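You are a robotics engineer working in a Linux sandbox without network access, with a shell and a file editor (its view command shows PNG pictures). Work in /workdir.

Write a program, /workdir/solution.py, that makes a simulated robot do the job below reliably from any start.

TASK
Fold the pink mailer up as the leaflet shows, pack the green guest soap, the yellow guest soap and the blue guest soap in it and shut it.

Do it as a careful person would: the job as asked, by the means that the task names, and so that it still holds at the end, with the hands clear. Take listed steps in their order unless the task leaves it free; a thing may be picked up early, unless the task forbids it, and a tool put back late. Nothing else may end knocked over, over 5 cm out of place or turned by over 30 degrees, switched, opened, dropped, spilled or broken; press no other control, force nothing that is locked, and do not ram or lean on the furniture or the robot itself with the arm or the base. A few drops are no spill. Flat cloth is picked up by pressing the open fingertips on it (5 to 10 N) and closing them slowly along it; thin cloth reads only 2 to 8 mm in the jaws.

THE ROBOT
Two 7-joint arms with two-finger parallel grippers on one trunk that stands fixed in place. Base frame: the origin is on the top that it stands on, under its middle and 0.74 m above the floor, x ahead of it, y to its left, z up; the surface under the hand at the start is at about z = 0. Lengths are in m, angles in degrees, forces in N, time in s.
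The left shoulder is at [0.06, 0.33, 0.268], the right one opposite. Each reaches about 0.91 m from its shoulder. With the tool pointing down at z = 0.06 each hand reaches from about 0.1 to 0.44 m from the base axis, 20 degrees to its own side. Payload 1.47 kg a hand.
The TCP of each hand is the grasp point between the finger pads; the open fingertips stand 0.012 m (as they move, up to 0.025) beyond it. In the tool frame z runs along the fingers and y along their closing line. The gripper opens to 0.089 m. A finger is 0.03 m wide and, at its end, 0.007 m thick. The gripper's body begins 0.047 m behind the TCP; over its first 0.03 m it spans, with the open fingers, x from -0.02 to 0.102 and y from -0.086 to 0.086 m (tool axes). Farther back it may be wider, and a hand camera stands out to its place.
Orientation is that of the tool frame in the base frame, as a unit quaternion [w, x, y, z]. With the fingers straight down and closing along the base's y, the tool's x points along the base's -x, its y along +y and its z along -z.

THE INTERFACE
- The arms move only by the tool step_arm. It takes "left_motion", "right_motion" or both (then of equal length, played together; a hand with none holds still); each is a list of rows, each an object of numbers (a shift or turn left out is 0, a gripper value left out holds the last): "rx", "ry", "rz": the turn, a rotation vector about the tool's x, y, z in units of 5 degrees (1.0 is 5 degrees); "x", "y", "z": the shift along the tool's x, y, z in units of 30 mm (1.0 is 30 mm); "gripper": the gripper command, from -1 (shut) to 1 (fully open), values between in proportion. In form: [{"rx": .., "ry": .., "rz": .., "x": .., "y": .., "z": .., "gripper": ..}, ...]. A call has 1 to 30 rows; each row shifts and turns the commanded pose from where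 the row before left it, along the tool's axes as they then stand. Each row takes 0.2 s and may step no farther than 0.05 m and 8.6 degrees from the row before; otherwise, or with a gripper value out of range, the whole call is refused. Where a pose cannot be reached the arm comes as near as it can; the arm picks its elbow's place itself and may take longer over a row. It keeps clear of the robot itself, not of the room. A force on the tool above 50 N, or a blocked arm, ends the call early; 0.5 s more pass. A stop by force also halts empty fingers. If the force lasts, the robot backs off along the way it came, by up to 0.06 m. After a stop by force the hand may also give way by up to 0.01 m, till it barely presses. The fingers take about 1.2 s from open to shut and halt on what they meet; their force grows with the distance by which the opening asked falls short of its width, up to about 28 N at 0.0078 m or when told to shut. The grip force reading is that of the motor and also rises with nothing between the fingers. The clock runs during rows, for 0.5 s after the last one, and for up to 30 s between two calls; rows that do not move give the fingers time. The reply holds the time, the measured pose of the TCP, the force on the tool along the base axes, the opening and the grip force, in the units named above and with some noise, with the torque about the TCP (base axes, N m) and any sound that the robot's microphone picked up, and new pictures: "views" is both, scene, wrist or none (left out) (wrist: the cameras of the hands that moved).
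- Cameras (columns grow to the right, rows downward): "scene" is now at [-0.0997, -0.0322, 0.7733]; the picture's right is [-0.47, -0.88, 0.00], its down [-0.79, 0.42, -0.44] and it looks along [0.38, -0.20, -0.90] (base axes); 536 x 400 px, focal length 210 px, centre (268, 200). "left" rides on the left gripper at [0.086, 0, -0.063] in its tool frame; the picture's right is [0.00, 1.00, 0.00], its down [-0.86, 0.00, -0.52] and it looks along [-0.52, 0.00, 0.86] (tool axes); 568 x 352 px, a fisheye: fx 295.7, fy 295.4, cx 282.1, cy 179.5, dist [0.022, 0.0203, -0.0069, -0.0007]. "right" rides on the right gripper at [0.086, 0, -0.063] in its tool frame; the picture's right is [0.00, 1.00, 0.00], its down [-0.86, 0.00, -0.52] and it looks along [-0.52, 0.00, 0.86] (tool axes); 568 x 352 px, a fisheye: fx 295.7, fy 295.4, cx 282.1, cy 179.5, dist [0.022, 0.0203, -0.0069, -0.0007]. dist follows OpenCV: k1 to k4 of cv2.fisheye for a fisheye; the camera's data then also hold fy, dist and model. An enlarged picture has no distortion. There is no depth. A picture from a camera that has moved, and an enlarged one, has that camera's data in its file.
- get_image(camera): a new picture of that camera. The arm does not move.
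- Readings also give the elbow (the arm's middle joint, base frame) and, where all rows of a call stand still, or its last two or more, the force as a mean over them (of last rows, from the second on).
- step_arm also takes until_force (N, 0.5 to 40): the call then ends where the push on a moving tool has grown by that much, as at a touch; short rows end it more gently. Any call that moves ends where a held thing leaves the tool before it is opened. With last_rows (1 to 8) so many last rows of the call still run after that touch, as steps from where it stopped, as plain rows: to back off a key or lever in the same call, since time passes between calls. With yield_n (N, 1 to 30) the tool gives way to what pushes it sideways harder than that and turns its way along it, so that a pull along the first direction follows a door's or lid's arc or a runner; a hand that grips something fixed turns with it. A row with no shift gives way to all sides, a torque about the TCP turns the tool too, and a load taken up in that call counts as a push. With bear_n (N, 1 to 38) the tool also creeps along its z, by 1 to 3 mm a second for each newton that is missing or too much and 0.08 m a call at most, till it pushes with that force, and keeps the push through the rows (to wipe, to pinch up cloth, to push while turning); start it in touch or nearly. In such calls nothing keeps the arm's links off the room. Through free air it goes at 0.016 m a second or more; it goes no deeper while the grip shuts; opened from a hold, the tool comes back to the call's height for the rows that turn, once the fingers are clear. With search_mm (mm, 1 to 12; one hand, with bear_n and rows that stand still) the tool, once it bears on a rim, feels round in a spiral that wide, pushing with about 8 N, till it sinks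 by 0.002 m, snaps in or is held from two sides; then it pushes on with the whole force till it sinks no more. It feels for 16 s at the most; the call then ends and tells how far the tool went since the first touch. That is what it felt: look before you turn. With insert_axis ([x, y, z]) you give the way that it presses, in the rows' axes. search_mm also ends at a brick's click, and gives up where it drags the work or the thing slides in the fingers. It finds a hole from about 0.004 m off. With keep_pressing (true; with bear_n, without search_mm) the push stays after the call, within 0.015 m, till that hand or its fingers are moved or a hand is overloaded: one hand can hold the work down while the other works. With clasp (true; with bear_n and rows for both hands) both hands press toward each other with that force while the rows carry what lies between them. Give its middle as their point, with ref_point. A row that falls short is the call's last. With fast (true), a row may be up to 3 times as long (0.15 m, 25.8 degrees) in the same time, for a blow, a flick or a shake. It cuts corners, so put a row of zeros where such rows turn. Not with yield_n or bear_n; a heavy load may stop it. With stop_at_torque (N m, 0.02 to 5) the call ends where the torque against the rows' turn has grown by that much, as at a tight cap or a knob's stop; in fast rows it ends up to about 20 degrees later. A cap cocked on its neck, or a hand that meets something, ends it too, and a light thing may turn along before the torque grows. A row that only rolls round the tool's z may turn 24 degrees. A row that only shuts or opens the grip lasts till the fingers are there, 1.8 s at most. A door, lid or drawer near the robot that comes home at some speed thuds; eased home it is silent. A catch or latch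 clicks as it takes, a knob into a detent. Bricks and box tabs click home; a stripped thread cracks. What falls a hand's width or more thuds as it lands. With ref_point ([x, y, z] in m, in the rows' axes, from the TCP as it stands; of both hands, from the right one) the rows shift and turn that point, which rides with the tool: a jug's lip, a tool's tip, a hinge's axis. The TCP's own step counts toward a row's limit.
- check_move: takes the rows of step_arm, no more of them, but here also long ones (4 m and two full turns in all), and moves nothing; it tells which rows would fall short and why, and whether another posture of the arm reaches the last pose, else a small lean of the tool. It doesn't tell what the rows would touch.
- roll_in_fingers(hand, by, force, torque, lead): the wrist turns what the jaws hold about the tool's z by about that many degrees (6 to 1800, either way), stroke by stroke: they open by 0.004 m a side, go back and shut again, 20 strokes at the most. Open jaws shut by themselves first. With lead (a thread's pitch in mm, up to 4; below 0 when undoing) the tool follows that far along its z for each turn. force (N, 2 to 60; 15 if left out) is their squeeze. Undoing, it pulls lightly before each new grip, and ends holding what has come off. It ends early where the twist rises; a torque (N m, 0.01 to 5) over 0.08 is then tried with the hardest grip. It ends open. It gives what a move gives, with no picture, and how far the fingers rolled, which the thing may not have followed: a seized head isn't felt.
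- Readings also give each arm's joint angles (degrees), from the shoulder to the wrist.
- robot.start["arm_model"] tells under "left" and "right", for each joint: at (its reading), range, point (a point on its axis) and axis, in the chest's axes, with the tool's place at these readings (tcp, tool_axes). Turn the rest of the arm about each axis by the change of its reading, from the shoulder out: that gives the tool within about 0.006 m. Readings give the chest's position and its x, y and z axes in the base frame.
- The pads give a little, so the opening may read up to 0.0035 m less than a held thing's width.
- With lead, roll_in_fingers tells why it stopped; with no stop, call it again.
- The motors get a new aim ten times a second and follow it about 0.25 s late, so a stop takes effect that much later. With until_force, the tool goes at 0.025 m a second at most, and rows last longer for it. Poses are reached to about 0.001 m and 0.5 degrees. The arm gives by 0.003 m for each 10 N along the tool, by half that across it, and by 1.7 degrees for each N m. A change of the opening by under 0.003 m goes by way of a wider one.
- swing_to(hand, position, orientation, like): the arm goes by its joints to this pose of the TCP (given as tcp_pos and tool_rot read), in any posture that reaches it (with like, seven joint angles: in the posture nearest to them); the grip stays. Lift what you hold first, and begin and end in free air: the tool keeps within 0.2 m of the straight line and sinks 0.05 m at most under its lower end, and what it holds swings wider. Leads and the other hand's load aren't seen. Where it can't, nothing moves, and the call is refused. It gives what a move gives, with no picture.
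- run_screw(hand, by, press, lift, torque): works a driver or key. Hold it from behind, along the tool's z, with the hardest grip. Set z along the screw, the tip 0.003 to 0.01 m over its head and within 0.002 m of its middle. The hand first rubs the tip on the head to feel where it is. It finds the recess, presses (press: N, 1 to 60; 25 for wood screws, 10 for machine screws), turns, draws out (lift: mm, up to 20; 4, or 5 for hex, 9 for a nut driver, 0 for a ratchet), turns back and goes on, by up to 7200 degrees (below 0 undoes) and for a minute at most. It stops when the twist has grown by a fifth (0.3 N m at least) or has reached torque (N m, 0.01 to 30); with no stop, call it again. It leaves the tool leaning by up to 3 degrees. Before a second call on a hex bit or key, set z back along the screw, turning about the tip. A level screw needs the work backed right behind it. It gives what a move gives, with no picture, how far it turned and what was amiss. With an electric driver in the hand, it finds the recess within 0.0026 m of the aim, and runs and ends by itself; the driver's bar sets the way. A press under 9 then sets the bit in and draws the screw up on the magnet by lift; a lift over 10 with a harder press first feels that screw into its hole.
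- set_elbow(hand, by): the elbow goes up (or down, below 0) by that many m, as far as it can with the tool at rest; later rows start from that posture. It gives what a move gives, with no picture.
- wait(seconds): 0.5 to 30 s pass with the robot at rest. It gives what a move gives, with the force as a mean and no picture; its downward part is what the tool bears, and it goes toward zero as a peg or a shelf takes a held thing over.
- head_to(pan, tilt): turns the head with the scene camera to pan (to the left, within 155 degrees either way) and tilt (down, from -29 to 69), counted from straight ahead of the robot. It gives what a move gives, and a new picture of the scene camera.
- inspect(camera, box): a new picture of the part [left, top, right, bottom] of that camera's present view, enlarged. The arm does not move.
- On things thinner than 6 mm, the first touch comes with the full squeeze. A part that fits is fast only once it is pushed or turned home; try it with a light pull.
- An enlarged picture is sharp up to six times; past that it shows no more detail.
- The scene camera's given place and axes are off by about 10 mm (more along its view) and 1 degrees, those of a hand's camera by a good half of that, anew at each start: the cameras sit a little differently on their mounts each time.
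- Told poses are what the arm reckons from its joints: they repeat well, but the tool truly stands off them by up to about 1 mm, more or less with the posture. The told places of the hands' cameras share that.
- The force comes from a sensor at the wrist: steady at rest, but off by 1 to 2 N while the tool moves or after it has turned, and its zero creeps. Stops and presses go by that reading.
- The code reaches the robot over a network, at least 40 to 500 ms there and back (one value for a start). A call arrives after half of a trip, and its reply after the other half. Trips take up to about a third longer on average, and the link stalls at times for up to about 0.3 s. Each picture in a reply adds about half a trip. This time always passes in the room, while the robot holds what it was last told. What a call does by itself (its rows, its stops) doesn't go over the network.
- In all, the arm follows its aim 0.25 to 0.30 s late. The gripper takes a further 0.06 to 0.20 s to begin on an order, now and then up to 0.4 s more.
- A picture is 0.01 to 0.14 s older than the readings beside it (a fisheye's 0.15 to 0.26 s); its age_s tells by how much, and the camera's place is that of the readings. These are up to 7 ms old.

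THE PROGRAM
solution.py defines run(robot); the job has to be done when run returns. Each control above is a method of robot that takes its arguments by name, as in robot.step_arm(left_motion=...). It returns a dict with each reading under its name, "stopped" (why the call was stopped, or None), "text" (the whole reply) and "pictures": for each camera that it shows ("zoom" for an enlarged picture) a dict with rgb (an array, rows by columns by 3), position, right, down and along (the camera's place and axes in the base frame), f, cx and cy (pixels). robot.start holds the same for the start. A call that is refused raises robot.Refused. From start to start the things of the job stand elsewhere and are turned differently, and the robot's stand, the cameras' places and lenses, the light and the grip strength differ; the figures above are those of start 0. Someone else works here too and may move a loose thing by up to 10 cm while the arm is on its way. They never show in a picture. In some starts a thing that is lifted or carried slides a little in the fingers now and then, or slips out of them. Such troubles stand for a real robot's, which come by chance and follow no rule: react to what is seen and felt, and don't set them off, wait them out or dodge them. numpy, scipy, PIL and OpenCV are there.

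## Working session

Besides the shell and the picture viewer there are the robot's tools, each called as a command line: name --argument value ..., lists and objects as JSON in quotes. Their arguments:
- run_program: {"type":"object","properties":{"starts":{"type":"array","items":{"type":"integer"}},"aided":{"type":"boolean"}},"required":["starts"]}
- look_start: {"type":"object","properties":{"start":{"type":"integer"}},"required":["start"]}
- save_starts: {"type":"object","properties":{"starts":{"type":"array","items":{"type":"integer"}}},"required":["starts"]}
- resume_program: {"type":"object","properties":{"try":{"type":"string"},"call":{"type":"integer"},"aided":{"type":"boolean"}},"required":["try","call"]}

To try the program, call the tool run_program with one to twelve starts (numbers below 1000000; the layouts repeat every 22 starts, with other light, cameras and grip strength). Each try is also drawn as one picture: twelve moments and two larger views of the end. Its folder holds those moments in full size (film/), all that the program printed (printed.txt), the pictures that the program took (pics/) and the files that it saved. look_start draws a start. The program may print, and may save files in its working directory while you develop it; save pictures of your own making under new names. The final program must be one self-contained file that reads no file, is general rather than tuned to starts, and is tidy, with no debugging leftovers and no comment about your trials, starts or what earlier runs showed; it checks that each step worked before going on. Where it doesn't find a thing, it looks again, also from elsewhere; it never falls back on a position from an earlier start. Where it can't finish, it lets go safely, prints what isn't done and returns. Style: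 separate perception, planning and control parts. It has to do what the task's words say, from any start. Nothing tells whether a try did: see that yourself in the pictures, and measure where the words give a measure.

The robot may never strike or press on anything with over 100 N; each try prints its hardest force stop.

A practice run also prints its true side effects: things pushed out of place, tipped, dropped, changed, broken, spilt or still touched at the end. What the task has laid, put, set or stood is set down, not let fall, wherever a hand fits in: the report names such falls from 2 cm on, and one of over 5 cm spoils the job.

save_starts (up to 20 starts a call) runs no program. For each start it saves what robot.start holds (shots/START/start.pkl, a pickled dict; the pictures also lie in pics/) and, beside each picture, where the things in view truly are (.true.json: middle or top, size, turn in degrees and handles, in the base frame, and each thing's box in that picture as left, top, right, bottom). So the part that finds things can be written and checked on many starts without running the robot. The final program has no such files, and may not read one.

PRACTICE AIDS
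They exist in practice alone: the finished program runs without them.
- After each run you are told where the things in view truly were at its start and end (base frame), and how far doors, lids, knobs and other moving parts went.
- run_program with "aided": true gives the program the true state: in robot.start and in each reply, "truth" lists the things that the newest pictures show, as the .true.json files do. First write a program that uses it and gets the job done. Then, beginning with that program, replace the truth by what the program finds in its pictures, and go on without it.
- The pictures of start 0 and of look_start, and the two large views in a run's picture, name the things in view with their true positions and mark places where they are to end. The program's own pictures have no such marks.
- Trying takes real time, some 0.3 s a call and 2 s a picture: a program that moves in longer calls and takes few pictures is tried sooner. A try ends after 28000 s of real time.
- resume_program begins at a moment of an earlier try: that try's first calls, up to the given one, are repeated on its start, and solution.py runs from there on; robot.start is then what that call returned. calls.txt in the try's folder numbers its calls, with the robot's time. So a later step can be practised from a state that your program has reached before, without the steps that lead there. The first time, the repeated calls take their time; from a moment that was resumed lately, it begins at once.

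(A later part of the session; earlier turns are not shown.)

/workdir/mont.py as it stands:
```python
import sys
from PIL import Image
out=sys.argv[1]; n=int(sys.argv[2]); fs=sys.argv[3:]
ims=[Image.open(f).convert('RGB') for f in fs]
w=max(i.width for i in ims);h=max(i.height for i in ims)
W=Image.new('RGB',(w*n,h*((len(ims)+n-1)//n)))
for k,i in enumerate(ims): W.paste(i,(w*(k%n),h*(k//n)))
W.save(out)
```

```bash
cd /workdir && cat dev/mk.sh dev/ctl.py dev/dbg.py dev/model.py
```

```text
#!/bin/bash
# usage: mk.sh files... ; stdin is appended
cd /workdir; cat "$@" - > solution.py; python3 -m py_compile solution.py
import math
import re
import numpy as np
import cv2
from scipy.spatial.transform import Rotation

LEFT, RIGHT = -1, 1
NAME = {LEFT: "left", RIGHT: "right"}
WIDE = 88.8

class Trouble(Exception):
    """A step did not work."""

def sin(a): return math.sin(math.radians(a))
def cos(a): return math.cos(math.radians(a))
def turn(rotvec_deg): return Rotation.from_rotvec(np.radians(rotvec_deg)).as_matrix()
def spin(a): return np.array([[cos(a), -sin(a)], [sin(a), cos(a)]])
def wrap(a): return (a + 180) % 360 - 180
def from_quat(q): return Rotation.from_quat([q[1], q[2], q[3], q[0]]).as_matrix()

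def finger_reach(gap):
    return float(np.interp(gap, [0, 20, 40, 60, 75, WIDE], [24.5, 25.3, 24.3, 21.2, 17.4, 12.3]))

def tool_axes(pose):
    az, lx, ly = pose[3:6]
    return turn([-ly, lx, 0]) @ np.array([[cos(az), sin(az), 0], [sin(az), -cos(az), 0], [0, 0, -1]])

def tcp_of(pose):
    R = tool_axes(pose)
    return pose[:3] - R[:, 2] * finger_reach(pose[6]), R

def lowest(pose):
    R = tool_axes(pose)
    return pose[2] - 15 * abs(R[2, 0]) - (pose[6] / 2 + 6.4) * abs(R[2, 1])

def hand_points(pose):
    gap = pose[6]; body = 47.5 + finger_reach(gap); half = gap / 2
    blocks = [(-23, 23, 0, 48, body, body + 30), (-30, 30, 0, 46, body + 30, body + 75), (-32, 32, 0, 32, body + 75, body + 180),
              (-53, -30, 0, 13, body + 29, body + 75), (72, 103, 0, 12, body + 13, body + 50), (30, 80, 0, 10, body + 45, body + 70),
              (-15, 15, half, half + 6.4, 0, 41), (-8, 8, half + 6.4, half + 13.4, 10, 41), (-14, 14, half, half + 26, 50, 60),
              (-7, 7, 40, 50 + 0.39 * gap, 58 + 0.15 * gap, 72 + 0.15 * gap)]
    points = np.vstack([np.stack(np.meshgrid(*[np.linspace(a, b, 2 + int((b - a) / 18)) for a, b in np.reshape(block, (3, 2))]), -1).reshape(-1, 3) for block in blocks])
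    return pose[:3] + np.vstack([points * [1, 1, -1], points * [1, -1, -1]]) @ tool_axes(pose).T

def mast_clearance(points):
    x, y, z = points.T; r = np.hypot(x, y)
    return min(np.maximum(r - 51, z - 80).min(), (r - 18).min(), np.max([abs(x - 30) - 55, abs(y) - 25, abs(z - 90) - 12], axis=0).min())

class Arm:
    def __init__(self, model, chest):
        self.at = np.array(model["at"]); self.range = np.array(model["range"])
        self.points = (np.array(model["point"]) + chest) * 1000
        self.axes = np.array(model["axis"]); self.axes /= np.linalg.norm(self.axes, axis=1)[:, None]
        self.tcp = (np.array(model["tcp"]) + chest) * 1000; self.tool = np.array(model["tool_axes"]).T
    def forward(self, q):
        R, t, points, axes = np.eye(3), np.zeros(3), [], []
        for point, axis, step in zip(self.points, self.axes, turn(self.axes * (q - self.at)[:, None])):
            points.append(R @ point + t); axes.append(R @ axis)
            t = t + R @ (point - step @ point); R = R @ step
        return R @ self.tcp + t, R @ self.tool, np.array(points), np.array(axes)
    def posture(self, pose):
        goal, R = tcp_of(pose); sense = self.axes[0][2]
        bearing = math.degrees(math.atan2(*(goal - self.points[0])[1::-1]))
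        q = np.array([sense * bearing, -35, 0, 140, 0, 75, np.clip(sense * (bearing - pose[3]), -170, 170)], float)
        for _ in range(100):
            at, tool, points, axes = self.forward(q)
            miss = np.r_[(goal - at) / 300, Rotation.from_matrix(R @ tool.T).as_rotvec()]
            J = np.vstack([np.cross(axes, at - points).T / 300, axes.T])
            inverse = J.T @ np.linalg.inv(J @ J.T + 1e-4 * np.eye(6))
            step = inverse @ miss - (np.eye(7) - inverse @ J)[2] * 0.3 * math.radians(q[2])
            size = np.abs(step).max()
            q = np.clip(q + np.degrees(step) * min(1, 0.2 / max(size, 1e-9)), self.range[:, 0] + 2, self.range[:, 1] - 2)
            if size < 1e-3: break
        return q, np.linalg.norm(miss) < 0.01

class Hands:
    def __init__(self, robot):
        self.robot, self.last = robot, robot.start
        chest = np.array(self.last["chest position"])
        self.arm = {s: Arm(self.last["arm_model"][NAME[s]], chest) for s in NAME}
        self.aim = {s: self.measured(s) for s in NAME}
        self.heard = ""
    def call(self, name, **args):
        reply = getattr(self.robot, name)(**args)
        if "left_tcp_pos" in reply: self.last = reply
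        self.heard += reply["text"]
        return reply
    def gap(self, s): return self.last[NAME[s] + "_grip_width"] * 1000
    def force(self, s): return np.array(self.last.get(NAME[s] + "_mean force", self.last[NAME[s] + "_wrist_force"]))
    def measured(self, s, gap=None):
        R = from_quat(self.last[NAME[s] + "_tool_rot"]); tail = -R[:, 2]
        gap = self.gap(s) if gap is None else gap
        tip = np.array(self.last[NAME[s] + "_tcp_pos"]) * 1000 - tail * finger_reach(gap)
        lean = tail[:2] / max(np.hypot(*tail[:2]), 1e-9) * math.degrees(math.acos(min(1, tail[2])))
        x = turn([lean[1], -lean[0], 0]) @ R[:, 0]
        joints = self.last[NAME[s] + "_joint angles"]
        about = math.degrees(math.atan2(*(tip - self.arm[s].points[0])[1::-1])) - s * joints[6]
        return np.r_[tip, about + wrap(math.degrees(math.atan2(x[1], x[0])) - about), lean, gap]
    def swing(self, s, pose):
        pose = np.r_[pose[:6], self.aim[s][6]]
        tcp, R = tcp_of(pose); x, y, z, w = Rotation.from_matrix(R).as_quat()
        reply = self.call("swing_to", hand=NAME[s], position=(tcp / 1000).tolist(), orientation=[w, x, y, z], like=self.arm[s].posture(pose)[0].tolist())
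        self.aim[s] = self.measured(s) if reply["stopped"] else pose
    def _row(self, s, pose):
        (p0, R0), (p1, R1) = tcp_of(self.aim[s]), tcp_of(pose)
        values = np.r_[R0.T @ (p1 - p0) / 30, np.degrees(Rotation.from_matrix(R0.T @ R1).as_rotvec()) / 5]
        row = dict(zip(("x", "y", "z", "rx", "ry", "rz"), values.tolist()))
        if pose[6] != self.aim[s][6]: row["gripper"] = float(np.clip(2 * pose[6] / WIDE - 1, -1, 1))
        self.aim[s] = pose
        return row
    def move(self, paths, pace=35, carrying=False, **options):
        paths = {s: np.vstack([self.aim[s], np.reshape(p, (-1, 7))]) for s, p in paths.items()}
        fine = {s: [] for s in paths}
        for i in range(1, max(map(len, paths.values()))):
            legs = {s: (p[min(i - 1, len(p) - 1)], p[min(i, len(p) - 1)]) for s, p in paths.items()}
            n = 1
            for a, b in legs.values():
                n = max(n, math.ceil(np.linalg.norm((b - a)[:3]) / pace), math.ceil(np.linalg.norm((b - a)[3:6]) / 7))
            for s, (a, b) in legs.items():
                fine[s] += [np.r_[(a + (b - a) * k / n)[:6], b[6]] for k in range(1, n + 1)]
        if min(lowest(p) for s in fine for p in fine[s]) < -15: raise Trouble("a path would run into the table")
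        if min(mast_clearance(hand_points(p)) for s in fine for p in fine[s]) < 2: raise Trouble("a path would run into the mast")
        done = 0
        while done < max(map(len, fine.values())):
            rows = {NAME[s] + "_motion": [self._row(s, p) for p in fine[s][done:done + 30]] for s in fine}
            reply = self.call("step_arm", **rows, **options)
            short = "short by" in reply["text"] or "out of reach" in reply["text"]
            if not (reply["stopped"] or short):
                done += 30
                continue
            done += int(re.search(r"row (\d+)", reply["text"]).group(1)) if "row " in reply["text"] else 1
            for s in fine: self.aim[s] = self.measured(s, fine[s][done - 1][6])
            if not short and "left the tool" in reply["text"] and not carrying: 
                return self.move({s: fine[s][done - 1:] for s in fine}, pace, **options)
            if short or "until_force" not in options: raise Trouble(reply["stopped"] or "a pose is out of reach")
            return True
        return False
    def settle(self, goals):
        for _ in range(2):
            off = {s: p for s, p in goals.items() if np.abs((self.measured(s, p[6]) - p)[:6]).max() > 0.8}
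            if not off: return
            for s in off: self.aim[s] = self.measured(s, off[s][6])
            self.move(off)
    def wait(self, seconds=0.5): self.call("wait", seconds=seconds)

class Frame:
    def __init__(self, x, y, yaw): self.xy, self.yaw = np.array([x, y], float), yaw
    def point(self, X, Y, z=0): return np.r_[self.xy + spin(self.yaw) @ [X, Y], z]
    def local(self, p): return np.r_[spin(-self.yaw) @ (p[:2] - self.xy), p[2]]
    def pose(self, s, X, Y, z, az, out=0, back=0, gap=0, at=(0, 0, 0)):
        pose = np.r_[self.point(s * X, Y, z), self.yaw + 90 + s * (az - 90), spin(self.yaw) @ [s * out, back], gap]
        pose[:3] -= tool_axes(pose) @ [at[0], s * at[1], at[2]]
        return pose
np.set_printoptions(suppress=True,linewidth=200)
ARM_MODEL={'left': {'at': [35.08, -28.98, -16.81, 128.64, -8.18, 79.4, -158.2], 'range': [[-175.0, 175.0], [-116.0, 118.0], [-175.0, 175.0], [-3.0, 181.0], [-175.0, 175.0], [-95.0, 178.0], [-175.0, 175.0]], 'point': [[0.06, 0.33, 0.0], [0.06, 0.33, 0.0], [-0.0562, 0.4116, 0.2564], [-0.0115, 0.3987, 0.2807], [0.3183, 0.2788, 0.2931], [0.3183, 0.2788, 0.2931], [0.3889, 0.2505, 0.196]], 'axis': [[0.0, 0.0, -1.0], [0.5747, 0.8183, 0.0], [0.3965, -0.2784, -0.8748], [0.3431, 0.9288, -0.1401], [-0.9127, 0.3649, 0.1841], [0.3713, 0.9285, -0.0002], [0.0002, 0.0001, 1.0]], 'slides': [False, False, False, False, False, False, False], 'tcp': [0.3889, 0.2505, 0.0462], 'tool_axes': [[-1.0, 0.0, 0.0002], [0.0, 1.0, -0.0001], [-0.0002, -0.0001, -1.0]]}, 'right': {'at': [49.04, -19.2, -12.17, 121.69, -4.1, 77.13, -141.6], 'range': [[-175.0, 175.0], [-116.0, 118.0], [-175.0, 175.0], [-3.0, 181.0], [-175.0, 175.0], [-95.0, 178.0], [-175.0, 175.0]], 'point': [[0.06, -0.33, 0.0], [0.06, -0.33, 0.0], [-0.0032, -0.4028, 0.2767], [0.037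, -0.3734, 0.2936], [0.3154, -0.1595, 0.2928], [0.3154, -0.1595, 0.2928], [0.375, -0.1122, 0.1958]], 'axis': [[0.0, 0.0, 1.0], [-0.7551, 0.6556, 0.0], [-0.2156, -0.2484, 0.9444], [-0.6077, 0.7912, 0.0693], [0.7637, 0.6061, -0.2226], [-0.6217, 0.7833, -0.0004], [0.0004, -0.0001, -1.0]], 'slides': [False, False, False, False, False, False, False], 'tcp': [0.375, -0.1123, 0.046], 'tool_axes': [[-1.0, -0.0007, -0.0004], [-0.0007, 1.0, -0.0001], [0.0004, -0.0001, -1.0]]}}
class Dbg:
    def __init__(s,robot):
        s.r=robot; s.start=dict(robot.start); s.start.setdefault('arm_model',ARM_MODEL); s.Refused=robot.Refused; s.n=0; s.T={}
    def __getattr__(s,name):
        def f(**k):
            r=getattr(s.r,name)(**k); s.n+=1
            ex=[l for l in r['text'].split('\n') if not l.startswith(('t:','left_','right_','chest','head pan','stops so far','hardest','taken')) and 'joints allow' not in l and 'as much as was asked' not in l]
            if ex and name not in('head_to','inspect'): print('  #%d'%s.n,' | '.join(ex)[:240])
            return r
        return f
def tr(H,tag='',cams=('scene','left','right')):
    T={}
    for c in cams:
        r=H.call('get_image',camera=c); T.update({t['name']:t for t in r.get('truth',[])})
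        if c=='scene': H.scam=r['pictures']['scene']
    ab=lambda n:''.join(w[0] for w in n[12:].split()).upper()
    m=T.get('pink mailer')
    print('   T',tag,'#%d'%H.robot.n,(m['centre'],m['yaw'],m['tilt']) if m else None,' '.join(sorted('%s=%.0f'%(ab(n),t['now']) for n,t in T.items() if abs(t.get('now',0))>1.5)))
    H.T=T
    K={'pink mailer back wall':(0,51.5),'pink mailer front wall':(0,-51.5),'pink mailer right outer wall':(103.2,0),'pink mailer left outer wall':(-103.2,0)}
    P=[(K[n],T[n]['pivot']) for n in K if n in T]+([((0,0),m['centre'])] if m else [])
    for s in NAME:
        o=T.get('pink mailer %s outer wall'%NAME[s]); i=T.get('pink mailer %s inner wall'%NAME[s])
        if o: P.append(((s*(103.2+26.5*cos(o['now'])),0),o['centre']))
        if i and i['centre'][2]<0.003: P+=[((s*163.2,0),i['pivot']),((s*188.7,0),i['centre'])]
    if len(P)<2: return None
    A=np.array([p[0] for p in P],float); Q=np.array([p[1][:2] for p in P])*1000; a=A-A.mean(0); q=Q-Q.mean(0)
    yaw=math.degrees(math.atan2((a[:,0]*q[:,1]-a[:,1]*q[:,0]).sum(),(a*q).sum()))
    return Frame(*(Q.mean(0)-spin(yaw)@A.mean(0)),yaw)
def ang(H,n): return H.T['pink mailer '+n]['now']
def show(H,B,tag=''):
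    print(tag,'#%d'%H.robot.n,' '.join('%s %s F%s g%.1f'%(NAME[s][0],np.round(B.local(H.measured(s)),1).tolist(),np.round(np.r_[spin(-B.yaw)@H.force(s)[:2],H.force(s)[2]],1).tolist(),H.gap(s)) for s in NAME).replace(', ',','))
def joints(H): print('   J',*[np.round(H.last[NAME[s]+'_joint angles']).astype(int).tolist() for s in NAME])
def zoom(H,p,size=450):
    if not hasattr(H,'scam'): H.scam=H.call('get_image',camera='scene')['pictures']['scene']
    c=H.scam; d=np.array(p)/1000-c['position']; z=d@c['along']; u=c['cx']+c['f']*(d@c['right'])/z; v=c['cy']+c['f']*(d@c['down'])/z; w=c['f']*size/z/2000
    return H.call('inspect',camera='scene',box=[int(max(0,u-w)),int(max(0,v-w*.75)),int(min(535,u+w)),int(min(399,v+w*.75))])
def run(robot):
    H=Hands(Dbg(robot))
    try: main(H)
    except Trouble as e:
        import traceback; print('TROUBLE',e,[f.lineno for f in traceback.extract_tb(e.__traceback__)]); joints(H)
    H.call('head_to',pan=150,tilt=-20)
# Panels of the right half and the middle of the flat blank: parent, a point of the crease, the way from the crease
# to the free edge, and the outline. X runs along the box, Y toward the lid.
def mirrored(half): return half + [(-x, y) for x, y in half[::-1]]
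def doubled(half): return half + [(x, -y) for x, y in half[::-1]]
EAR = [(100, 54.7), (143.5, 54.7), (147, 58), (147, 87.8), (123, 100.7), (100, 102.7)]
PANELS = {
    "bottom": (None, (0, 0), (0, 1), mirrored([(103.2, -51.5), (103.2, 51.5)])),
    "front": ("bottom", (0, -51.5), (0, -1), mirrored([(100, -51.5), (100, -104.5), (11, -104.5), (8, -97), (3, -94)])),
    "back": ("bottom", (0, 51.5), (0, 1), mirrored([(100, 51.5), (100, 104.5)])),
    "lid": ("back", (0, 104.5), (0, 1), mirrored([(92, 104.5), (92, 204.3)])),
    "tuck": ("lid", (0, 204.3), (0, 1), mirrored([(87.5, 204.3), (86.7, 232), (84.5, 240), (78.5, 247), (69, 250)])),
}
for side in NAME:
    for name, (parent, crease, outline) in {
        "front ear": ("front", 100, [(x, -y) for x, y in EAR]),
        "back ear": ("back", 100, EAR),
        "wing": ("lid", 92, [(92, 107), (103, 110), (114, 118), (126, 131), (135.7, 148), (135.7, 182), (92, 197)]),
        "outer": ("bottom", 103.2, doubled([(103.2, 53), (156.2, 53)])),
        "top": (("outer", side), 156.2, doubled([(156.2, 48.7), (163.2, 48.5)])),
        "inner": (("top", side), 163.2, doubled([(163.2, 48.5), (214.2, 47), (214.2, 10), (217, 8.5)])),
    }.items():
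        PANELS[name, side] = (parent, (side * crease, 0), (side, 0), [(side * x, y) for x, y in outline])

def panel_frames(angles):
    """For each panel, the turn and shift that take its flat (X, Y, 0) into the box frame."""
    frames = {None: (np.eye(3), np.array([0, 0, 1.5]))}
    for name, (parent, crease, out, _) in PANELS.items():
        R, t = frames[parent]
        fold, crease = turn(np.array([out[1], -out[0], 0]) * angles.get(name, 0)), np.r_[crease, 0]
        frames[name] = R @ fold, t + R @ (crease - fold @ crease)
    return frames

def panel_gaps(points, angles):
    """How near the points (box frame) come to each panel."""
    frames, gaps = panel_frames(angles), {}
    for name, (*_, outline) in PANELS.items():
        R, t = frames[name]
        flat = (points - t) @ R
        a = np.array(outline, float); side = np.roll(a, -1, 0) - a
        to = flat[:, None, :2] - a
        along = np.clip((to * side).sum(2) / (side * side).sum(1), 0, 1)
        edge = np.linalg.norm(to - along[..., None] * side, axis=2).min(1)
        cross = side[:, 0] * to[..., 1] - side[:, 1] * to[..., 0]
        inside = (((to[..., 1] < 0) != (to[..., 1] < side[:, 1])) & (cross * side[:, 1] > 0)).sum(1) % 2 == 1
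        gaps[name] = np.hypot(np.where(inside, 0, edge), np.maximum(abs(flat[:, 2]) - 1.5, 0)).min()
    return gaps
```

```bash
cd /workdir && cat dev/p1.py dev/p2.py dev/p3.py dev/soapdev.py dev/off.py dev/cam.py
```

```text
O1,O2=0,270
PAD=6.4
def up(p,dz): return p+np.array([0,0,dz,0,0,0,0])
def at_z(p,z): return np.r_[p[:2],z,p[3:]]
def mix(A,B,t): return Frame(*(A.xy+(B.xy-A.xy)*t),A.yaw+(B.yaw-A.yaw)*t)
def home(s,az): return np.array([260,-s*170,260,s*(az-90),0,0,0.])
def over(H,goals,z=130):
    """rise, cross at height z, come down"""
    H.move({s:[at_z(H.aim[s],max(z,H.aim[s][2])),at_z(p,max(z,p[2])),p] for s,p in goals.items()}); H.settle(goals)
def touch(H,poses,level=0):
    H.move({s:[at_z(p,level+z) for z in (6,3.5,2,1,0,-1,-2)] for s,p in poses.items()})
    return {s:H.measured(s)[2]-level for s in poses}
def press(H,s,pose,force):
    zero=H.force(s)[2]
    H.move({s:[at_z(pose,z) for z in (8,6,5,4,3,2,1,-0.5,-2)]})
    felt=H.force(s)[2]-zero
    H.move({s:at_z(pose,max(-14,2.3-4.3*force/max(felt,8)))},pace=2)
def bear(H,s,pose,way,force,free=5):
    """land beside an edge, push on it; returns commanded pose, and how far the edge lay from where expected"""
    zero=H.force(s)[:2]@way
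    start=at_z(pose,touch(H,{s:pose})[s]-0.6); depth=free+force/2.2
    for _ in range(4):
        H.move({s:[at_z(H.aim[s],start[2]),start+np.r_[way*depth,0,0,0,0,0]]},pace=2)
        felt=zero-H.force(s)[:2]@way; print('   bear',round(depth,1),round(felt,1))
        if felt>force-0.8: break
        depth+=(force-felt)/1.5
    return H.aim[s]-pose,(H.measured(s)-pose)[:2]@way-free
def clasp(H,B,L,back=0,lid=0):
    Y=51.5+53*cos(back)+99.8*cos(back+lid)+18.5; z0=53*sin(back)+99.8*sin(back+lid)-12
    low=z0<5
    g=lambda F,s,X,z:F.pose(s,87.5+(PAD if low else 13.4)+X,Y,z,O2)
    for s in NAME:
        if abs(H.aim[s][3]-g(B,s,0,0)[3])>90: H.move({s:at_z(H.aim[s],max(150,H.aim[s][2]))}); H.swing(s,home(s,O2))
    over(H,{s:g(B,s,8,max(z0,10)) for s in NAME},z=z0+130)
    z={s:z0 for s in NAME}
    if low: z={s:v-1.2 for s,v in touch(H,{s:g(B,s,8,0) for s in NAME}).items()}
    H.move({s:[g(B,s,8,z[s]),g(B,s,-1.7,z[s])] for s in NAME},pace=3); show(H,B,'clasp')
    H.move({s:[g(mix(B,L,t),s,-1.7,z[s]) for t in np.linspace(0,1,6)[1:]] for s in NAME},pace=8); show(H,L,'moved')
    H.move({s:[g(L,s,2,z[s]),g(L,s,5,z[s]),g(L,s,8,z[s]+10),g(L,s,8,z[s]+70)] for s in NAME})
def lid_lift(H,B,h):
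    l=-h
    hold=B.pose(h,75,-35,12,20,gap=WIDE)
    tip=lambda r,a,dz=0,lean=0,X=0:B.pose(l,X,51.5+r*cos(a),r*sin(a)+dz,O2,back=lean,at=(16,0,0))
    H.swing(h,home(h,20))
    over(H,{h:hold,l:tip(203,0,10)},z=200)
    z=touch(H,{l:tip(203,0)})[l]-0.5
    press(H,h,hold,19)
    H.move({l:[tip(203,0,z),tip(195,0,z)]},pace=2); show(H,B,'pre')
    r1=lambda a:194.5-2*(a/24)**2
    H.move({l:[tip(r1(a),a,z) for a in [0.5,1,2,3]+list(np.linspace(4,30,14))]}); show(H,B,'28')
    H.move({l:[tip(r1(a)+1,a,z) for a in (25,22,18,14)]+[tip(198,10),tip(204,6),tip(204,2.5,-8,0,30)]}); tr(H,cams=('scene',NAME[l]))
    H.move({l:[tip(199,2.5,-8,0,30)]+[tip(195,a,np.interp(a,[2.5,15,50,70],[-8,-11,-5,-9]),min(22,(a-2.5)*2.5),30) for a in np.r_[2.5:40:3,40:96:5]]}); show(H,B,'105'); tr(H,cams=('scene',NAME[l]))
    H.move({l:[tip(196,a,-8,22,30) for a in range(85,45,-10)]+[tip(215,50,0,20,30),tip(260,60)]})
    H.move({h:[at_z(hold,20)]})
def edge_path(R,a,e):
    if a<90: return R*cos(a)+1.5*sin(a),1.5+R*sin(a)-1.5*cos(a)-e
    return (R-e)*cos(a)+1.5*sin(a),1.5+(R-e)*sin(a)-1.5*cos(a)
def front_wall(H,B,h):
    l=-h
    hold=B.pose(h,45,25,12,O2,gap=WIDE)
    def tip(R,a,e,dY=0):
        d,z=edge_path(R,a,e); return B.pose(l,72,-51.5-d-15+dY,z,90)
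    H.swing(l,home(l,90))
    over(H,{h:hold,l:tip(53,0,-10,-5)},z=150)
    press(H,h,hold,27); show(H,B,'hold')
    way=spin(B.yaw)@[0,1]
    shift,off=bear(H,l,tip(53,0,0,-5),way,8.5); show(H,B,'pre'); dY=shift[:2]@way-5; z=shift[2]; print(dY,off,z)
    H.move({l:[tip(53,a,-z,dY*np.interp(a,[25,55],[1,0.6])) for a in np.r_[2:56:3]]}); show(H,B,'55'); tr(H,cams=('scene',NAME[l]))
    H.move({l:[tip(53,45,0,off),tip(53,35,0,0),tip(53,25,0,-5),tip(53,22,8,-5)]}); tr(H,cams=('scene',NAME[l]))
    H.move({l:[tip(53,a,8,off/2) for a in np.r_[22:143:8]]}); show(H,B,'142'); tr(H,cams=('scene',NAME[l]))
    H.move({l:[tip(53,a,7) for a in np.r_[135:70:-12]]+[tip(53,70,-20)]}); H.move({h:at_z(hold,20)})
def back_over(H,B,h,rest):
    l=-h
    hold=B.pose(h,200,0,12,10,gap=WIDE)
    tip=lambda r,a,dz=0,lean=0,X=0:B.pose(l,X,51.5+r*cos(a),r*sin(a)+dz,O1,back=lean,at=(0,PAD,0))
    H.move({s:at_z(H.aim[s],150) for s in NAME})
    H.swing(h,home(h,20)); H.swing(l,home(l,20))
    over(H,{h:hold,l:tip(205,rest-4,-7,15)},z=230); joints(H)
    press(H,h,hold,19); show(H,B,'hold')
    H.move({l:[tip(195,a,-7,15) for a in np.r_[rest:90:6]]+[tip(188-(a-90)*.5,a,0,15) for a in np.r_[90:141:5]]}); show(H,B,'140'); tr(H,cams=('scene',NAME[h])); joints(H)
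    H.move({l:[tip(100,137,0,15),tip(65,133,0,15)]},pace=15); show(H,B,'low'); tr(H,cams=('scene',NAME[h]))
    H.move({l:[tip(65,a,0,15) for a in (137,141,144)]}); show(H,B,'149'); tr(H,cams=('scene',NAME[h])); zoom(H,B.point(0,0,50))
    H.move({l:[tip(65,135,0,15),tip(100,130,0,15),tip(170,120,0,15),tip(180,105,0,15),tip(185,90,0,15),tip(195,80,0,15),tip(240,80,0,15)]},pace=15); H.move({h:at_z(hold,20)})
class Edge:
    """free edge of a flat flap, as one hand meets it"""
    def __init__(self,B,s,hinge,out,along,R,az,gap,depth,span):
        self.base=B.pose(s,*hinge,0,az,gap=gap); self.R,self.depth,self.span=R,depth,span
        self.u,self.t=[np.r_[spin(B.yaw)@[s*v[0],v[1]],0] for v in (out,along)]
    def pose(self,a,push,corner=1,below=0,twist=5,roll=0,lean=0):
        side=self.t*corner*self.span/2
        p=self.base+np.r_[0,0,0,twist*np.cross(self.u,self.t)[2],(self.u*lean-self.t*roll)[:2],0]
        d=self.R*cos(a)+1.5*sin(a)-push-below*sin(lean); z=1.5+self.R*sin(a)-1.5*cos(a)-below*cos(lean)
        p[:3]+=self.u*d+side+[0,0,z]-tool_axes(p)@tool_axes(self.base).T@(side-self.u*self.depth)
        return p
def pry(H,B,s,E,force,extra,top,lean,rise=7,dbg=False):
    shift,off=bear(H,s,E.pose(0,-5),-E.u[:2],force); push=-shift[:3]@E.u-5; print('   edge off',round(off,1),'push',round(push,1))
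    a1=math.degrees(math.asin(rise/E.R)); roll=math.degrees(math.asin((rise-0.5)/E.span))
    P=[[E.pose(a1*k,push+extra*min(1,2*k),roll=roll*k) for k in np.linspace(0.1,1,7)]]
    push+=extra
    P.append([E.pose(a1,push,1,0,2,roll),E.pose(a1,push,1,0,0,roll),E.pose(a1,push,-1,rise-0.5,-3,roll)])
    for ks in (np.linspace(0.05,0.3,6),np.linspace(0.35,0.6,4),np.linspace(0.7,1,4)):
        P.append([E.pose(a1+(top-a1)*k,push*np.interp(k,[0.4,1],[1,0.6]),-1,rise-0.5,-3,roll*max(0,1-2*k),lean*min(1,2.5*k)) for k in ks])
    if not dbg: return H.move({s:sum(P,[])})
    for p in P: H.move({s:p}); show(H,B,'pry'); tr(H,cams=(NAME[s],))
def grip(H,gaps):
    H.move({s:np.r_[H.aim[s][:6],g] for s,g in gaps.items()})
def back_over(H,B,h,rest):
    l=-h
    hold=B.pose(h,200,0,12,O2,gap=18)
    tip=lambda r,a,dz=0,lean=0:B.pose(l,-20,51.5+r*cos(a),r*sin(a)+dz,O2,back=lean,at=(15,0,0))
    over(H,{h:hold,l:tip(203,rest-2,-7,0)},z=200); joints(H)
    press(H,h,hold,22); show(H,B,'hold')
    H.move({l:[tip(195,a,-7) for a in np.r_[rest:90:6]]+[tip(188-(a-90)*.5,a) for a in np.r_[90:141:5]]}); show(H,B,'140'); tr(H,cams=('scene',NAME[h]))
    H.move({l:[tip(100,137),tip(65,133)]},pace=15)
    H.move({l:[tip(65,a) for a in (137,141,144)]}); show(H,B,'149'); tr(H,cams=('scene',NAME[h]))
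    H.move({l:[tip(65,135),tip(100,132),tip(170,125),tip(182,105),tip(187,90),tip(195,80),tip(240,80)]},pace=15); H.move({h:at_z(hold,70)})

def reset(H,s,az=O2):
    H.move({s:at_z(H.aim[s],240)}); H.swing(s,home(s,az))
def carry_tuck(H,s,B,L,back,lid):
    Y=51.5+53*cos(back)+125*cos(back+lid); z=53*sin(back)+125*sin(back+lid)
    g=lambda F,dz,gap:F.pose(s,0,Y,z+dz,180,back=90-back-lid,gap=gap)
    over(H,{s:g(B,0,40)},z=240); grip(H,{s:0}); print('gap',H.gap(s))
    H.move({s:[g(B,2,0),g(L,2,0),g(L,0,0)]},pace=6); grip(H,{s:30}); H.move({s:g(L,60,30)})
def press(H,s,pose,force,brace=(0,0)):
    zero=H.force(s)
    H.move({s:[at_z(pose,z) for z in (8,6,5,4,3,2,1,-0.5,-2)]})
    felt=H.force(s)-zero; felt*=force/max(felt[2],8); k=force/max(H.force(s)[2]-zero[2],8)
    H.move({s:at_z(pose,max(-14,2.3-4.3*k))+np.r_[(felt[:2]+brace)/2.3,0,0,0,0,0]},pace=2)
    felt=H.force(s)-zero
    H.move({s:H.aim[s]+np.r_[(felt[:2]+brace)/2.3,max(-14.5-H.aim[s][2],(felt[2]-force)/3),0,0,0,0]},pace=2)
def release(H,s,pose,z=70):
    H.move({s:[at_z(pose,2),at_z(pose,6)]},pace=4); H.move({s:at_z(pose,z)})
def front_over(H,B,h,rest):
    l=-h
    hold=B.pose(h,38,9,12,O2,gap=WIDE)
    def tip(R,a,e,dY=0):
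        d,z=edge_path(R,a,e); return B.pose(l,76,-51.5-d-15+dY,z,O2)
    over(H,{h:hold,l:tip(53,rest,18,-6)},z=220)
    press(H,h,hold,30,spin(B.yaw)@[0,-5])
    for aa in (np.r_[rest:136:6,138],[142],[146]):
        H.move({l:[tip(53,a,np.interp(a,[60,90],[18,8]),2) for a in aa]}); show(H,B,'142'); tr(H,cams=('scene',NAME[l]))
    H.move({l:[tip(53,a,7) for a in np.r_[135:70:-12]]+[tip(53,70,-20)]}); release(H,h,hold)

def ear_point(side,wall,ear,r,v,off=0):
    """side -1 front, +1 back; r out from ear hinge, v up along wall, off: outward from ear mid-plane"""
    x=100+r*cos(ear)+off*sin(ear); n=r*sin(ear)-off*cos(ear)
    return np.array([x,side*(51.5+v*cos(wall)-n*sin(wall)),1.5+v*sin(wall)+n*cos(wall)])
def finger_on(B,s,point,normal,az,out=0,back=0,gap=0):
    """pose whose fingertips touch the plane through point (own-side box axes) from the side of the normal"""
    pose=B.pose(s,*point,az,out,back,gap); n=np.r_[spin(B.yaw)@[s*normal[0],normal[1]],normal[2]]; R=tool_axes(pose)
    pose[:3]+=n*(15*abs(n@R[:,0])+(gap/2+PAD)*abs(n@R[:,1]))
    return pose
def ear_pose(B,s,side,wall,a,off=0,r=36,az=O2,out=0,back=0):
    p=ear_point(side,wall,a,r,22,1.5+off); n=ear_point(side,wall,a,0,0,1)-ear_point(side,wall,a,0,0,0)
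    return finger_on(B,s,p,n,az,out,back)
def back_ear_path(B,s,wall,top=172):
    g=lambda a,off=0:ear_pose(B,s,1,wall,a,off,42,210,38,8)
    f=lambda a,off=0:ear_pose(B,s,1,wall,a,off,np.interp(a,[35,90],[50,36]),O2,0,np.interp(a,[35,90,158],[-22,-18,-22]))
    away=np.r_[-tool_axes(g(0))[:,2]*50,0,0,0,0]
    return ([(g(-8,6)+away,0),(g(-8,6),0)]+[(g(a),a) for a in range(0,65,8)],
      [(g(64,8),60),(B.pose(s,165,5,40,210,35,8),37),(B.pose(s,165,5,60,225,10,5),37),(B.pose(s,165,5,60,250,0,0),37),(B.pose(s,165,15,40,O2,0,-22),37),(f(32,7),37)],
      [(f(a),a) for a in np.r_[32:top:7,top]],[(f(a),a) for a in np.r_[top:95:-12]]+[(f(92,12),90),(B.pose(s,125,0,90,O2,0,-15),90)])
def front_ear_path(B,s,wall,top=172):
    g=lambda a,off=0:ear_pose(B,s,-1,wall,a,off)
    return [(up(g(-12,8),70),0),(g(-12,8),0)]+[(g(a),a) for a in np.r_[0:top:7,top]],[(g(a),a) for a in np.r_[top:95:-12]]+[(g(92,12),90),(B.pose(s,125,-15,90,O2),90)]
def play(H,B,s,parts):
    for P in parts: H.move({s:[p for p,_ in P]}); show(H,B,'ear'); tr(H,cams=('scene',NAME[s])); joints(H)
def restore(H,B,s):
    tip=lambda r,a:B.pose(s,60,51.5+r*cos(a),r*sin(a),O2,at=(15,0,0))
    H.move({s:[at_z(H.aim[s],230),tip(245,65),tip(185,62)]}); H.move({s:[tip(185,a) for a in np.r_[66:100:4,100]]}); show(H,B,'lid'); tr(H,cams=('scene','left'))
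    H.move({s:[tip(185,a) for a in np.r_[96:80:-4]]+[tip(230,82)]})
    f=lambda Y,z:B.pose(s,70,Y-15,z,O2)
    H.move({s:[f(-75,230),f(-75,42)]}); H.move({s:f(-50,42)},pace=5); show(H,B,'fw'); tr(H,cams=('scene',NAME[s])); H.move({s:[f(-58,42),f(-70,42),f(-70,80)]})
def side_lift(H,B,s):
    E=Edge(B,s,(103.2,-29),(1,0),(0,-1),111,O2,0,PAD,30)
    over(H,{s:up(E.pose(0,-5),10)},z=80); joints(H)
    pry(H,B,s,E,3.5,0,60,8,dbg=True)
    H.move({s:[E.pose(a,1,-1,7,0) for a in np.r_[64:96:5]]}); show(H,B,'95'); tr(H,cams=('scene',NAME[s]))
    H.move({s:[E.pose(a,1,-1,7,0) for a in np.r_[88:40:-8]]+[E.pose(42,-15,-1,0,0)]})
def roll_point(b,r=43):
    t=(b-90)/2
    return 103.2-7*sin(t)+r*cos(b)+1.5*sin(b),54.5+7*cos(t)+r*sin(b)-1.5*cos(b)
def side_roll(H,B,s,Y=-10):
    G=50
    c=lambda X,z,g=G:B.pose(s,X,Y,z,O2,gap=g)
    far=lambda X,z:c(X+G/2+PAD,z)
    flap=lambda a,off=0:far(103.2+111*cos(a)+1.5+off,111*sin(a)-7)
    H.move({s:[up(flap(42,12),30)]}); grip(H,{s:G}); H.move({s:flap(42,12)})
    def st(tag): show(H,B,tag); tr(H,cams=('scene',NAME[s]))
    H.move({s:[flap(a) for a in range(42,92,6)]+[far(*roll_point(b)) for b in range(100,141,8)]}); st('140')
    H.move({s:[far(*roll_point(b,np.interp(b,[140,180],[43,47]))) for b in range(148,181,8)]}); st('180')
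    H.move({s:[c(80.5,z) for z in (54,48,42,36)]}); st('205'); zoom(H,B.point(80,0,30),250)
    H.move({s:[c(81,z) for z in (31,27)]}); st('217')
    for g,z in ((38,21),(26,17),(14,15)):
        H.move({s:c(105.5-g/2,z,H.aim[s][6])},pace=4); grip(H,{s:g}); st('g%d'%g)
    H.move({s:c(99.7,15,14)}); grip(H,{s:0}); st('shut'); zoom(H,B.point(80,0,30),250)
    grip(H,{s:25}); st('open')
def ear_pose(B,s,side,wall,a,off=0,r=36,az=O2,out=0,back=0):
    p=ear_point(side,wall,a,r,np.interp(a,[70,130],[22,15 if side>0 else 8]),1.5+off); n=ear_point(side,wall,a,0,0,1)-ear_point(side,wall,a,0,0,0)
    return finger_on(B,s,p,n,az,out,back)
def front_over(H,B,h,rest):
    l=-h
    hold=B.pose(h,45,16,12,O2,back=-6,gap=WIDE)
    def tip(a,e,dY=0):
        d,z=edge_path(53,a,e); return B.pose(l,70,-51.5-d-15+dY,z,O2)
    over(H,{h:hold,l:tip(rest,18,-6)},z=220)
    press(H,h,hold,30,spin(B.yaw)@[0,-5])
    H.move({l:[tip(a,np.interp(a,[60,90],[18,8]),2) for a in np.r_[rest:146:6,149]]}); H.wait(30); tr(H,cams=('scene',NAME[l]))
    H.move({l:[tip(a,7) for a in np.r_[140:70:-12]]+[tip(70,-20)]}); release(H,h,hold)
def back_over(H,B,h,rest):
    l=-h
    hold=B.pose(h,200,10,12,O2,gap=0)
    tip=lambda r,a,dz=0,lean=0:B.pose(l,-30,51.5+r*cos(a)+1.5*sin(a),1.5+r*sin(a)-1.5*cos(a)+dz,O2,back=lean,at=(15,0,0))
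    over(H,{h:hold,l:tip(200,rest-4,-10,0)},z=230); joints(H)
    press(H,h,hold,25)
    H.move({l:[tip(195,a,-7) for a in np.r_[rest:90:6]]+[tip(188-(a-90)*.5,a) for a in np.r_[90:141:5]]})
    H.move({l:[tip(100,136),tip(65,131),tip(48,128)]},pace=15)
    H.move({l:[tip(48,a) for a in (134,140,146,150)]}); show(H,B,'149'); H.wait(30); tr(H,cams=('scene',NAME[h]))
    H.move({l:[tip(48,140),tip(48,130),tip(100,132),tip(170,125),tip(182,105),tip(187,90),tip(195,80),tip(240,80)]},pace=15); release(H,h,hold)
def side_lift(H,B,s):
    E=Edge(B,s,(103.2,-29),(1,0),(0,-1),111,O2,0,PAD,30)
    over(H,{s:up(E.pose(0,-5),10)},z=80)
    pry(H,B,s,E,3.5,0,60,8)
    H.move({s:[E.pose(a,1,-1,7,0) for a in np.r_[64:96:5,88:40:-8]]+[E.pose(42,-15,-1,0,0)]})
def side_roll(H,B,s,hold,Y=-10):
    G=54
    c=lambda X,z,g=G:B.pose(s,X,Y,z,O2,gap=g)
    far=lambda X,z:c(X+G/2+PAD,z)
    flap=lambda a,off=0:far(103.2+111*cos(a)+1.5+off,111*sin(a)-7)
    H.move({s:[up(flap(42,12),30)]}); grip(H,{s:G}); H.move({s:flap(42,12)})
    def st(tag): show(H,B,tag); tr(H,cams=('scene',NAME[s]))
    H.move({s:[flap(a) for a in range(42,92,6)]+[far(*roll_point(b,np.interp(b,[100,180],[38,48]))) for b in range(100,181,8)]}); st('180')
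    H.move({s:[c(82,z) for z in (54,48,42)]}); st('205'); release(H,-s,hold,20)
    for g,z in ((40,38),(28,33),(18,25),(13,13)):
        H.move({s:[c(105.5-g/2,H.aim[s][2]-1,H.aim[s][6]),c(105.5-g/2,H.aim[s][2]-2,g),c(105.5-g/2,z,g)]},pace=1.5); st('g%d'%g)
    H.move({s:c(99.7,12,12)}); grip(H,{s:0}); st('shut')
    H.move({s:c(99.7,5,0)},pace=2); st('down')
    grip(H,{s:25}); st('open')
def park(H,name,xy):
    t=H.T[name+' guest soap']; c=np.array(t['centre'])*1000; s=LEFT if c[1]>0 else RIGHT
    def P(xy,z,g,az):
        d=np.array(xy)-H.arm[s].points[0][:2]; r=np.linalg.norm(d); lean=max(0,math.degrees(math.asin((235-r)/260))) if r<235 else 0
        return np.r_[xy,z,az,d/r*lean,g]
    b=math.degrees(math.atan2(*(c[:2]-H.arm[s].points[0][:2])[::-1])); az=b+(t['yaw']-b+90)%180-90
    H.swing(s,P(c[:2],150,0,az)); H.move({s:[P(c[:2],150,70,az),P(c[:2],50,70,az)]}); p=P(c[:2],0,70,az); z=3-lowest(p)
    H.move({s:P(c[:2],z+3,70,az)},pace=15); H.move({s:P(c[:2],z+3,38,az)}); H.wait(1); print('gap',H.gap(s)); q=P(c[:2],z+3,38,az); d=np.r_[np.array(xy)-c[:2],0,0,0,0,0]
    H.move({s:[up(q,60),up(q,60)+d,q+d]},pace=20); H.move({s:[np.r_[(q+d)[:6],65]]}); H.wait(1); H.move({s:up(H.aim[s],100)})
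# offline helpers: exec after ctl, dbg, model
ARM={s:Arm(ARM_MODEL[NAME[s]],np.array([0,0,0.2679])) for s in NAME}
def check(B,s,poses,angles,limit=8,skip=()):
    for p,A in zip(poses,angles):
        P=hand_points(p); L=np.c_[(P[:,:2]-B.xy)@spin(B.yaw),P[:,2]]; g=panel_gaps(L,A); q,ok=ARM[s].posture(p)
        print(np.round(B.local(p)).astype(int),np.round(p[3:6]).astype(int),' '.join('%s%s:%.0f'%((k,'',v) if isinstance(k,str) else (k[0],'+' if k[1]==s else '-',v)) for k,v in g.items() if v<limit and k not in skip),'| J',np.round(q[[0,3,4,5,6]]).astype(int),'' if ok else 'NO IK','mast %.0f'%mast_clearance(P) if mast_clearance(P)<15 else '')
import json, numpy as np, cv2
def load(fn):
    c=json.load(open(fn.replace('.png','.json'))); c={k:(np.array(v) if isinstance(v,list) else v) for k,v in c.items()}
    c['rgb']=cv2.imread(fn)[:,:,::-1].copy(); return c
def project(c,P):
    d=np.asarray(P,float)-c['position']; x,y,z=d@c['right'],d@c['down'],d@c['along']
    if c.get('model')=='fisheye':
        r=np.hypot(x,y)+1e-12; th=np.arctan2(r,z); k=c['dist']; t2=th*th
        s=th*(1+t2*(k[0]+t2*(k[1]+t2*(k[2]+t2*k[3]))))/r
        s=np.where(th<1.4,s,1e3)
    else: s=1/np.maximum(z,1e-6)
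    return np.stack([c['cx']+c['f']*x*s,c['cy']+c.get('fy',c['f'])*y*s],-1)
def ray(c,uv):
    uv=np.asarray(uv,float); x=(uv[...,0]-c['cx'])/c['f']; y=(uv[...,1]-c['cy'])/c.get('fy',c['f'])
    if c.get('model')=='fisheye':
        rd=np.hypot(x,y)+1e-12; th=rd.copy(); k=c['dist']
        for _ in range(8):
            t2=th*th; th=rd/(1+t2*(k[0]+t2*(k[1]+t2*(k[2]+t2*k[3]))))
        s=np.sin(th)/rd; x,y,z=x*s,y*s,np.cos(th)
    else: z=np.ones_like(x)
    d=x[...,None]*c['right']+y[...,None]*c['down']+z[...,None]*c['along']
    return d/np.linalg.norm(d,axis=-1,keepdims=True)
def onplane(c,uv,z):
    d=ray(c,uv); return c['position']+d*((z-c['position'][2])/d[...,2])[...,None]
def tri(obs):
    A=np.zeros((3,3));b=np.zeros(3)
    for c,uv in obs:
        d=ray(c,uv); M=np.eye(3)-np.outer(d,d); A+=M; b+=M@c['position']
    return np.linalg.solve(A,b)
```

```bash
cd /workdir && ls runs/049_start16/pics/*zoom.png; cat runs/049_start16/printed.txt | tail -40; python3 mont.py /tmp/m.png 2 runs/049_start16/pics/*zoom.png runs/049_start16/pics/370_right.png runs/049_start16/pics/373_left.png runs/049_start16/pics/374_right.png; tail -30 runs/049_start16/solution.py
```

```text
runs/049_start16/pics/375_zoom.png
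   T  #3 ([0.26, 0.065, 0.002], -90.0, 0) BW=86 FW=88 L=8 LBE=-8 LFE=-13 RFE=102 ROW=39
180 #14 l [-80.1,-21.4,2.3] F[-0.4,-1.5,18.4] g89.1 r [83.9,-23.5,61.7] F[1.1,0.8,1.5] g54.3
   T  #16 ([0.259, 0.065, 0.002], -90.0, 0) BW=86 FW=88 LBE=-8 LFE=-13 RBE=97 RFE=102 RIW=12 ROW=91 RWT=72
205 #17 l [-79.5,-21.4,2.3] F[-1.5,0.0,18.6] g89.1 r [82.0,-24.0,43.4] F[-0.6,1.6,1.8] g54.3
   T  #19 ([0.259, 0.065, 0.002], -90.0, 0) BW=86 FW=88 LBE=-8 LFE=-13 RBE=97 RFE=102 RIW=12 ROW=90 RWT=94
g40 #22 l [-79.7,-21.1,20.2] F[0.5,0.2,-0.4] g88.5 r [85.9,-23.4,40.2] F[0.5,0.2,3.9] g40.5
   T  #24 ([0.259, 0.063, 0.002], -90.0, 0) BW=86 FW=88 LBE=-8 LFE=-13 RBE=95 RFE=101 RIW=18 ROW=91 RWT=94
  #25 stopped in row 5 (right hand): the held thing left the tool; the commanded pose is now the measured one
g28 #26 l [-79.7,-21.1,20.2] F[0.4,-0.0,-0.1] g88.5 r [91.2,-23.5,34.6] F[0.9,0.1,4.8] g28.5
   T  #28 ([0.259, 0.064, 0.002], -90.0, 0) FW=88 LBE=-8 LFE=-13 RBE=94 RFE=96 RIW=35 ROW=91 RWT=98
  #29 stopped in row 4 (right hand): the held thing left the tool; the commanded pose is now the measured one
g18 #30 l [-79.7,-21.1,20.2] F[0.4,-0.0,-0.3] g88.5 r [95.8,-23.2,27.4] F[2.1,0.9,7.6] g20.1
   T  #32 ([0.259, 0.064, 0.002], -90.0, 0) FW=88 LBE=-8 LFE=-13 RBE=93 RFE=94 RIW=58 ROW=90 RWT=99
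g13 #33 l [-79.7,-21.1,20.2] F[0.5,-0.1,0.0] g88.5 r [96.2,-22.6,24.5] F[7.7,-4.7,30.5] g20.4
   T  #35 ([0.259, 0.064, 0.002], -89.0, 0) FW=88 LBE=-8 LFE=-13 RBE=90 RFE=92 RIW=60 ROW=90 RWT=98
shut #37 l [-79.7,-21.1,20.2] F[0.6,-0.4,-0.2] g88.5 r [95.9,-22.3,23.8] F[9.3,-5.6,36.2] g20.4
   T  #39 ([0.259, 0.064, 0.002], -89.0, 0) FW=88 LBE=-8 LFE=-13 RBE=90 RFE=91 RIW=61 ROW=90 RWT=98
down #40 l [-79.8,-21.1,20.3] F[0.5,-0.3,-0.2] g88.5 r [95.4,-21.3,20.0] F[9.8,-6.6,43.0] g21.6
   T  #42 ([0.259, 0.064, 0.002], -89.0, 0) FW=88 LBE=-8 LFE=-13 RBE=90 RFE=91 RIW=62 ROW=89 RWT=98
open #43 l [-79.7,-21.1,20.2] F[0.4,-0.1,-0.4] g88.5 r [97.5,-23.0,7.1] F[-2.1,0.8,4.4] g26.1
   T  #45 ([0.258, 0.06, 0.002], -89.0, 0) FW=88 LBE=-8 LFE=-13 RBE=89 RFE=89 RIW=63 ROW=89 RWT=97
   T  #49 ([0.258, 0.052, 0.002], -89.0, 0) BW=85 FW=88 L=7 LBE=-8 LFE=-13 RBE=88 RFE=89
    press(H,h,hold,25)
    H.move({l:[tip(195,a,-7) for a in np.r_[rest:90:6]]+[tip(188-(a-90)*.5,a) for a in np.r_[90:141:5]]})
    H.move({l:[tip(100,136),tip(65,131),tip(48,128)]},pace=15)
    H.move({l:[tip(48,a) for a in (134,140,146,150)]}); show(H,B,'149'); H.wait(30); tr(H,cams=('scene',NAME[h]))
    H.move({l:[tip(48,140),tip(48,130),tip(100,132),tip(170,125),tip(182,105),tip(187,90),tip(195,80),tip(240,80)]},pace=15); release(H,h,hold)
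def side_lift(H,B,s):
    E=Edge(B,s,(103.2,-29),(1,0),(0,-1),111,O2,0,PAD,30)
    over(H,{s:up(E.pose(0,-5),10)},z=80)
    pry(H,B,s,E,3.5,0,60,8)
    H.move({s:[E.pose(a,1,-1,7,0) for a in np.r_[64:96:5,88:40:-8]]+[E.pose(42,-15,-1,0,0)]})
def side_roll(H,B,s,hold,Y=-10):
    G=54
    c=lambda X,z,g=G:B.pose(s,X,Y,z,O2,gap=g)
    far=lambda X,z:c(X+G/2+PAD,z)
    flap=lambda a,off=0:far(103.2+111*cos(a)+1.5+off,111*sin(a)-7)
    H.move({s:[up(flap(42,12),30)]}); grip(H,{s:G}); H.move({s:flap(42,12)})
    def st(tag): show(H,B,tag); tr(H,cams=('scene',NAME[s]))
    H.move({s:[flap(a) for a in range(42,92,6)]+[far(*roll_point(b,np.interp(b,[100,180],[38,48]))) for b in range(100,181,8)]}); st('180')
    H.move({s:[c(82,z) for z in (54,48,42)]}); st('205'); release(H,-s,hold,20)
    for g,z in ((40,38),(28,33),(18,25),(13,13)):
        H.move({s:[c(105.5-g/2,H.aim[s][2]-1,H.aim[s][6]),c(105.5-g/2,H.aim[s][2]-2,g),c(105.5-g/2,z,g)]},pace=1.5); st('g%d'%g)
    H.move({s:c(99.7,12,12)}); grip(H,{s:0}); st('shut')
    H.move({s:c(99.7,5,0)},pace=2); st('down')
    grip(H,{s:25}); st('open')
def main(H):
    B=tr(H); H.aim[LEFT][6]=WIDE
    H.move({LEFT:up(H.aim[LEFT],25)},pace=5); hold=B.pose(LEFT,80,-22,12,O2,gap=WIDE); H.settle({LEFT:hold}); press(H,LEFT,hold,20)
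    H.move({RIGHT:up(H.aim[RIGHT],40)}); H.move({RIGHT:B.pose(RIGHT,220,-20,120,O2)})
    side_roll(H,B,RIGHT,hold,-24)
    H.move({RIGHT:[up(H.aim[RIGHT],100),home(RIGHT,O2)]}); tr(H); zoom(H,B.point(80,0,30),250)
```

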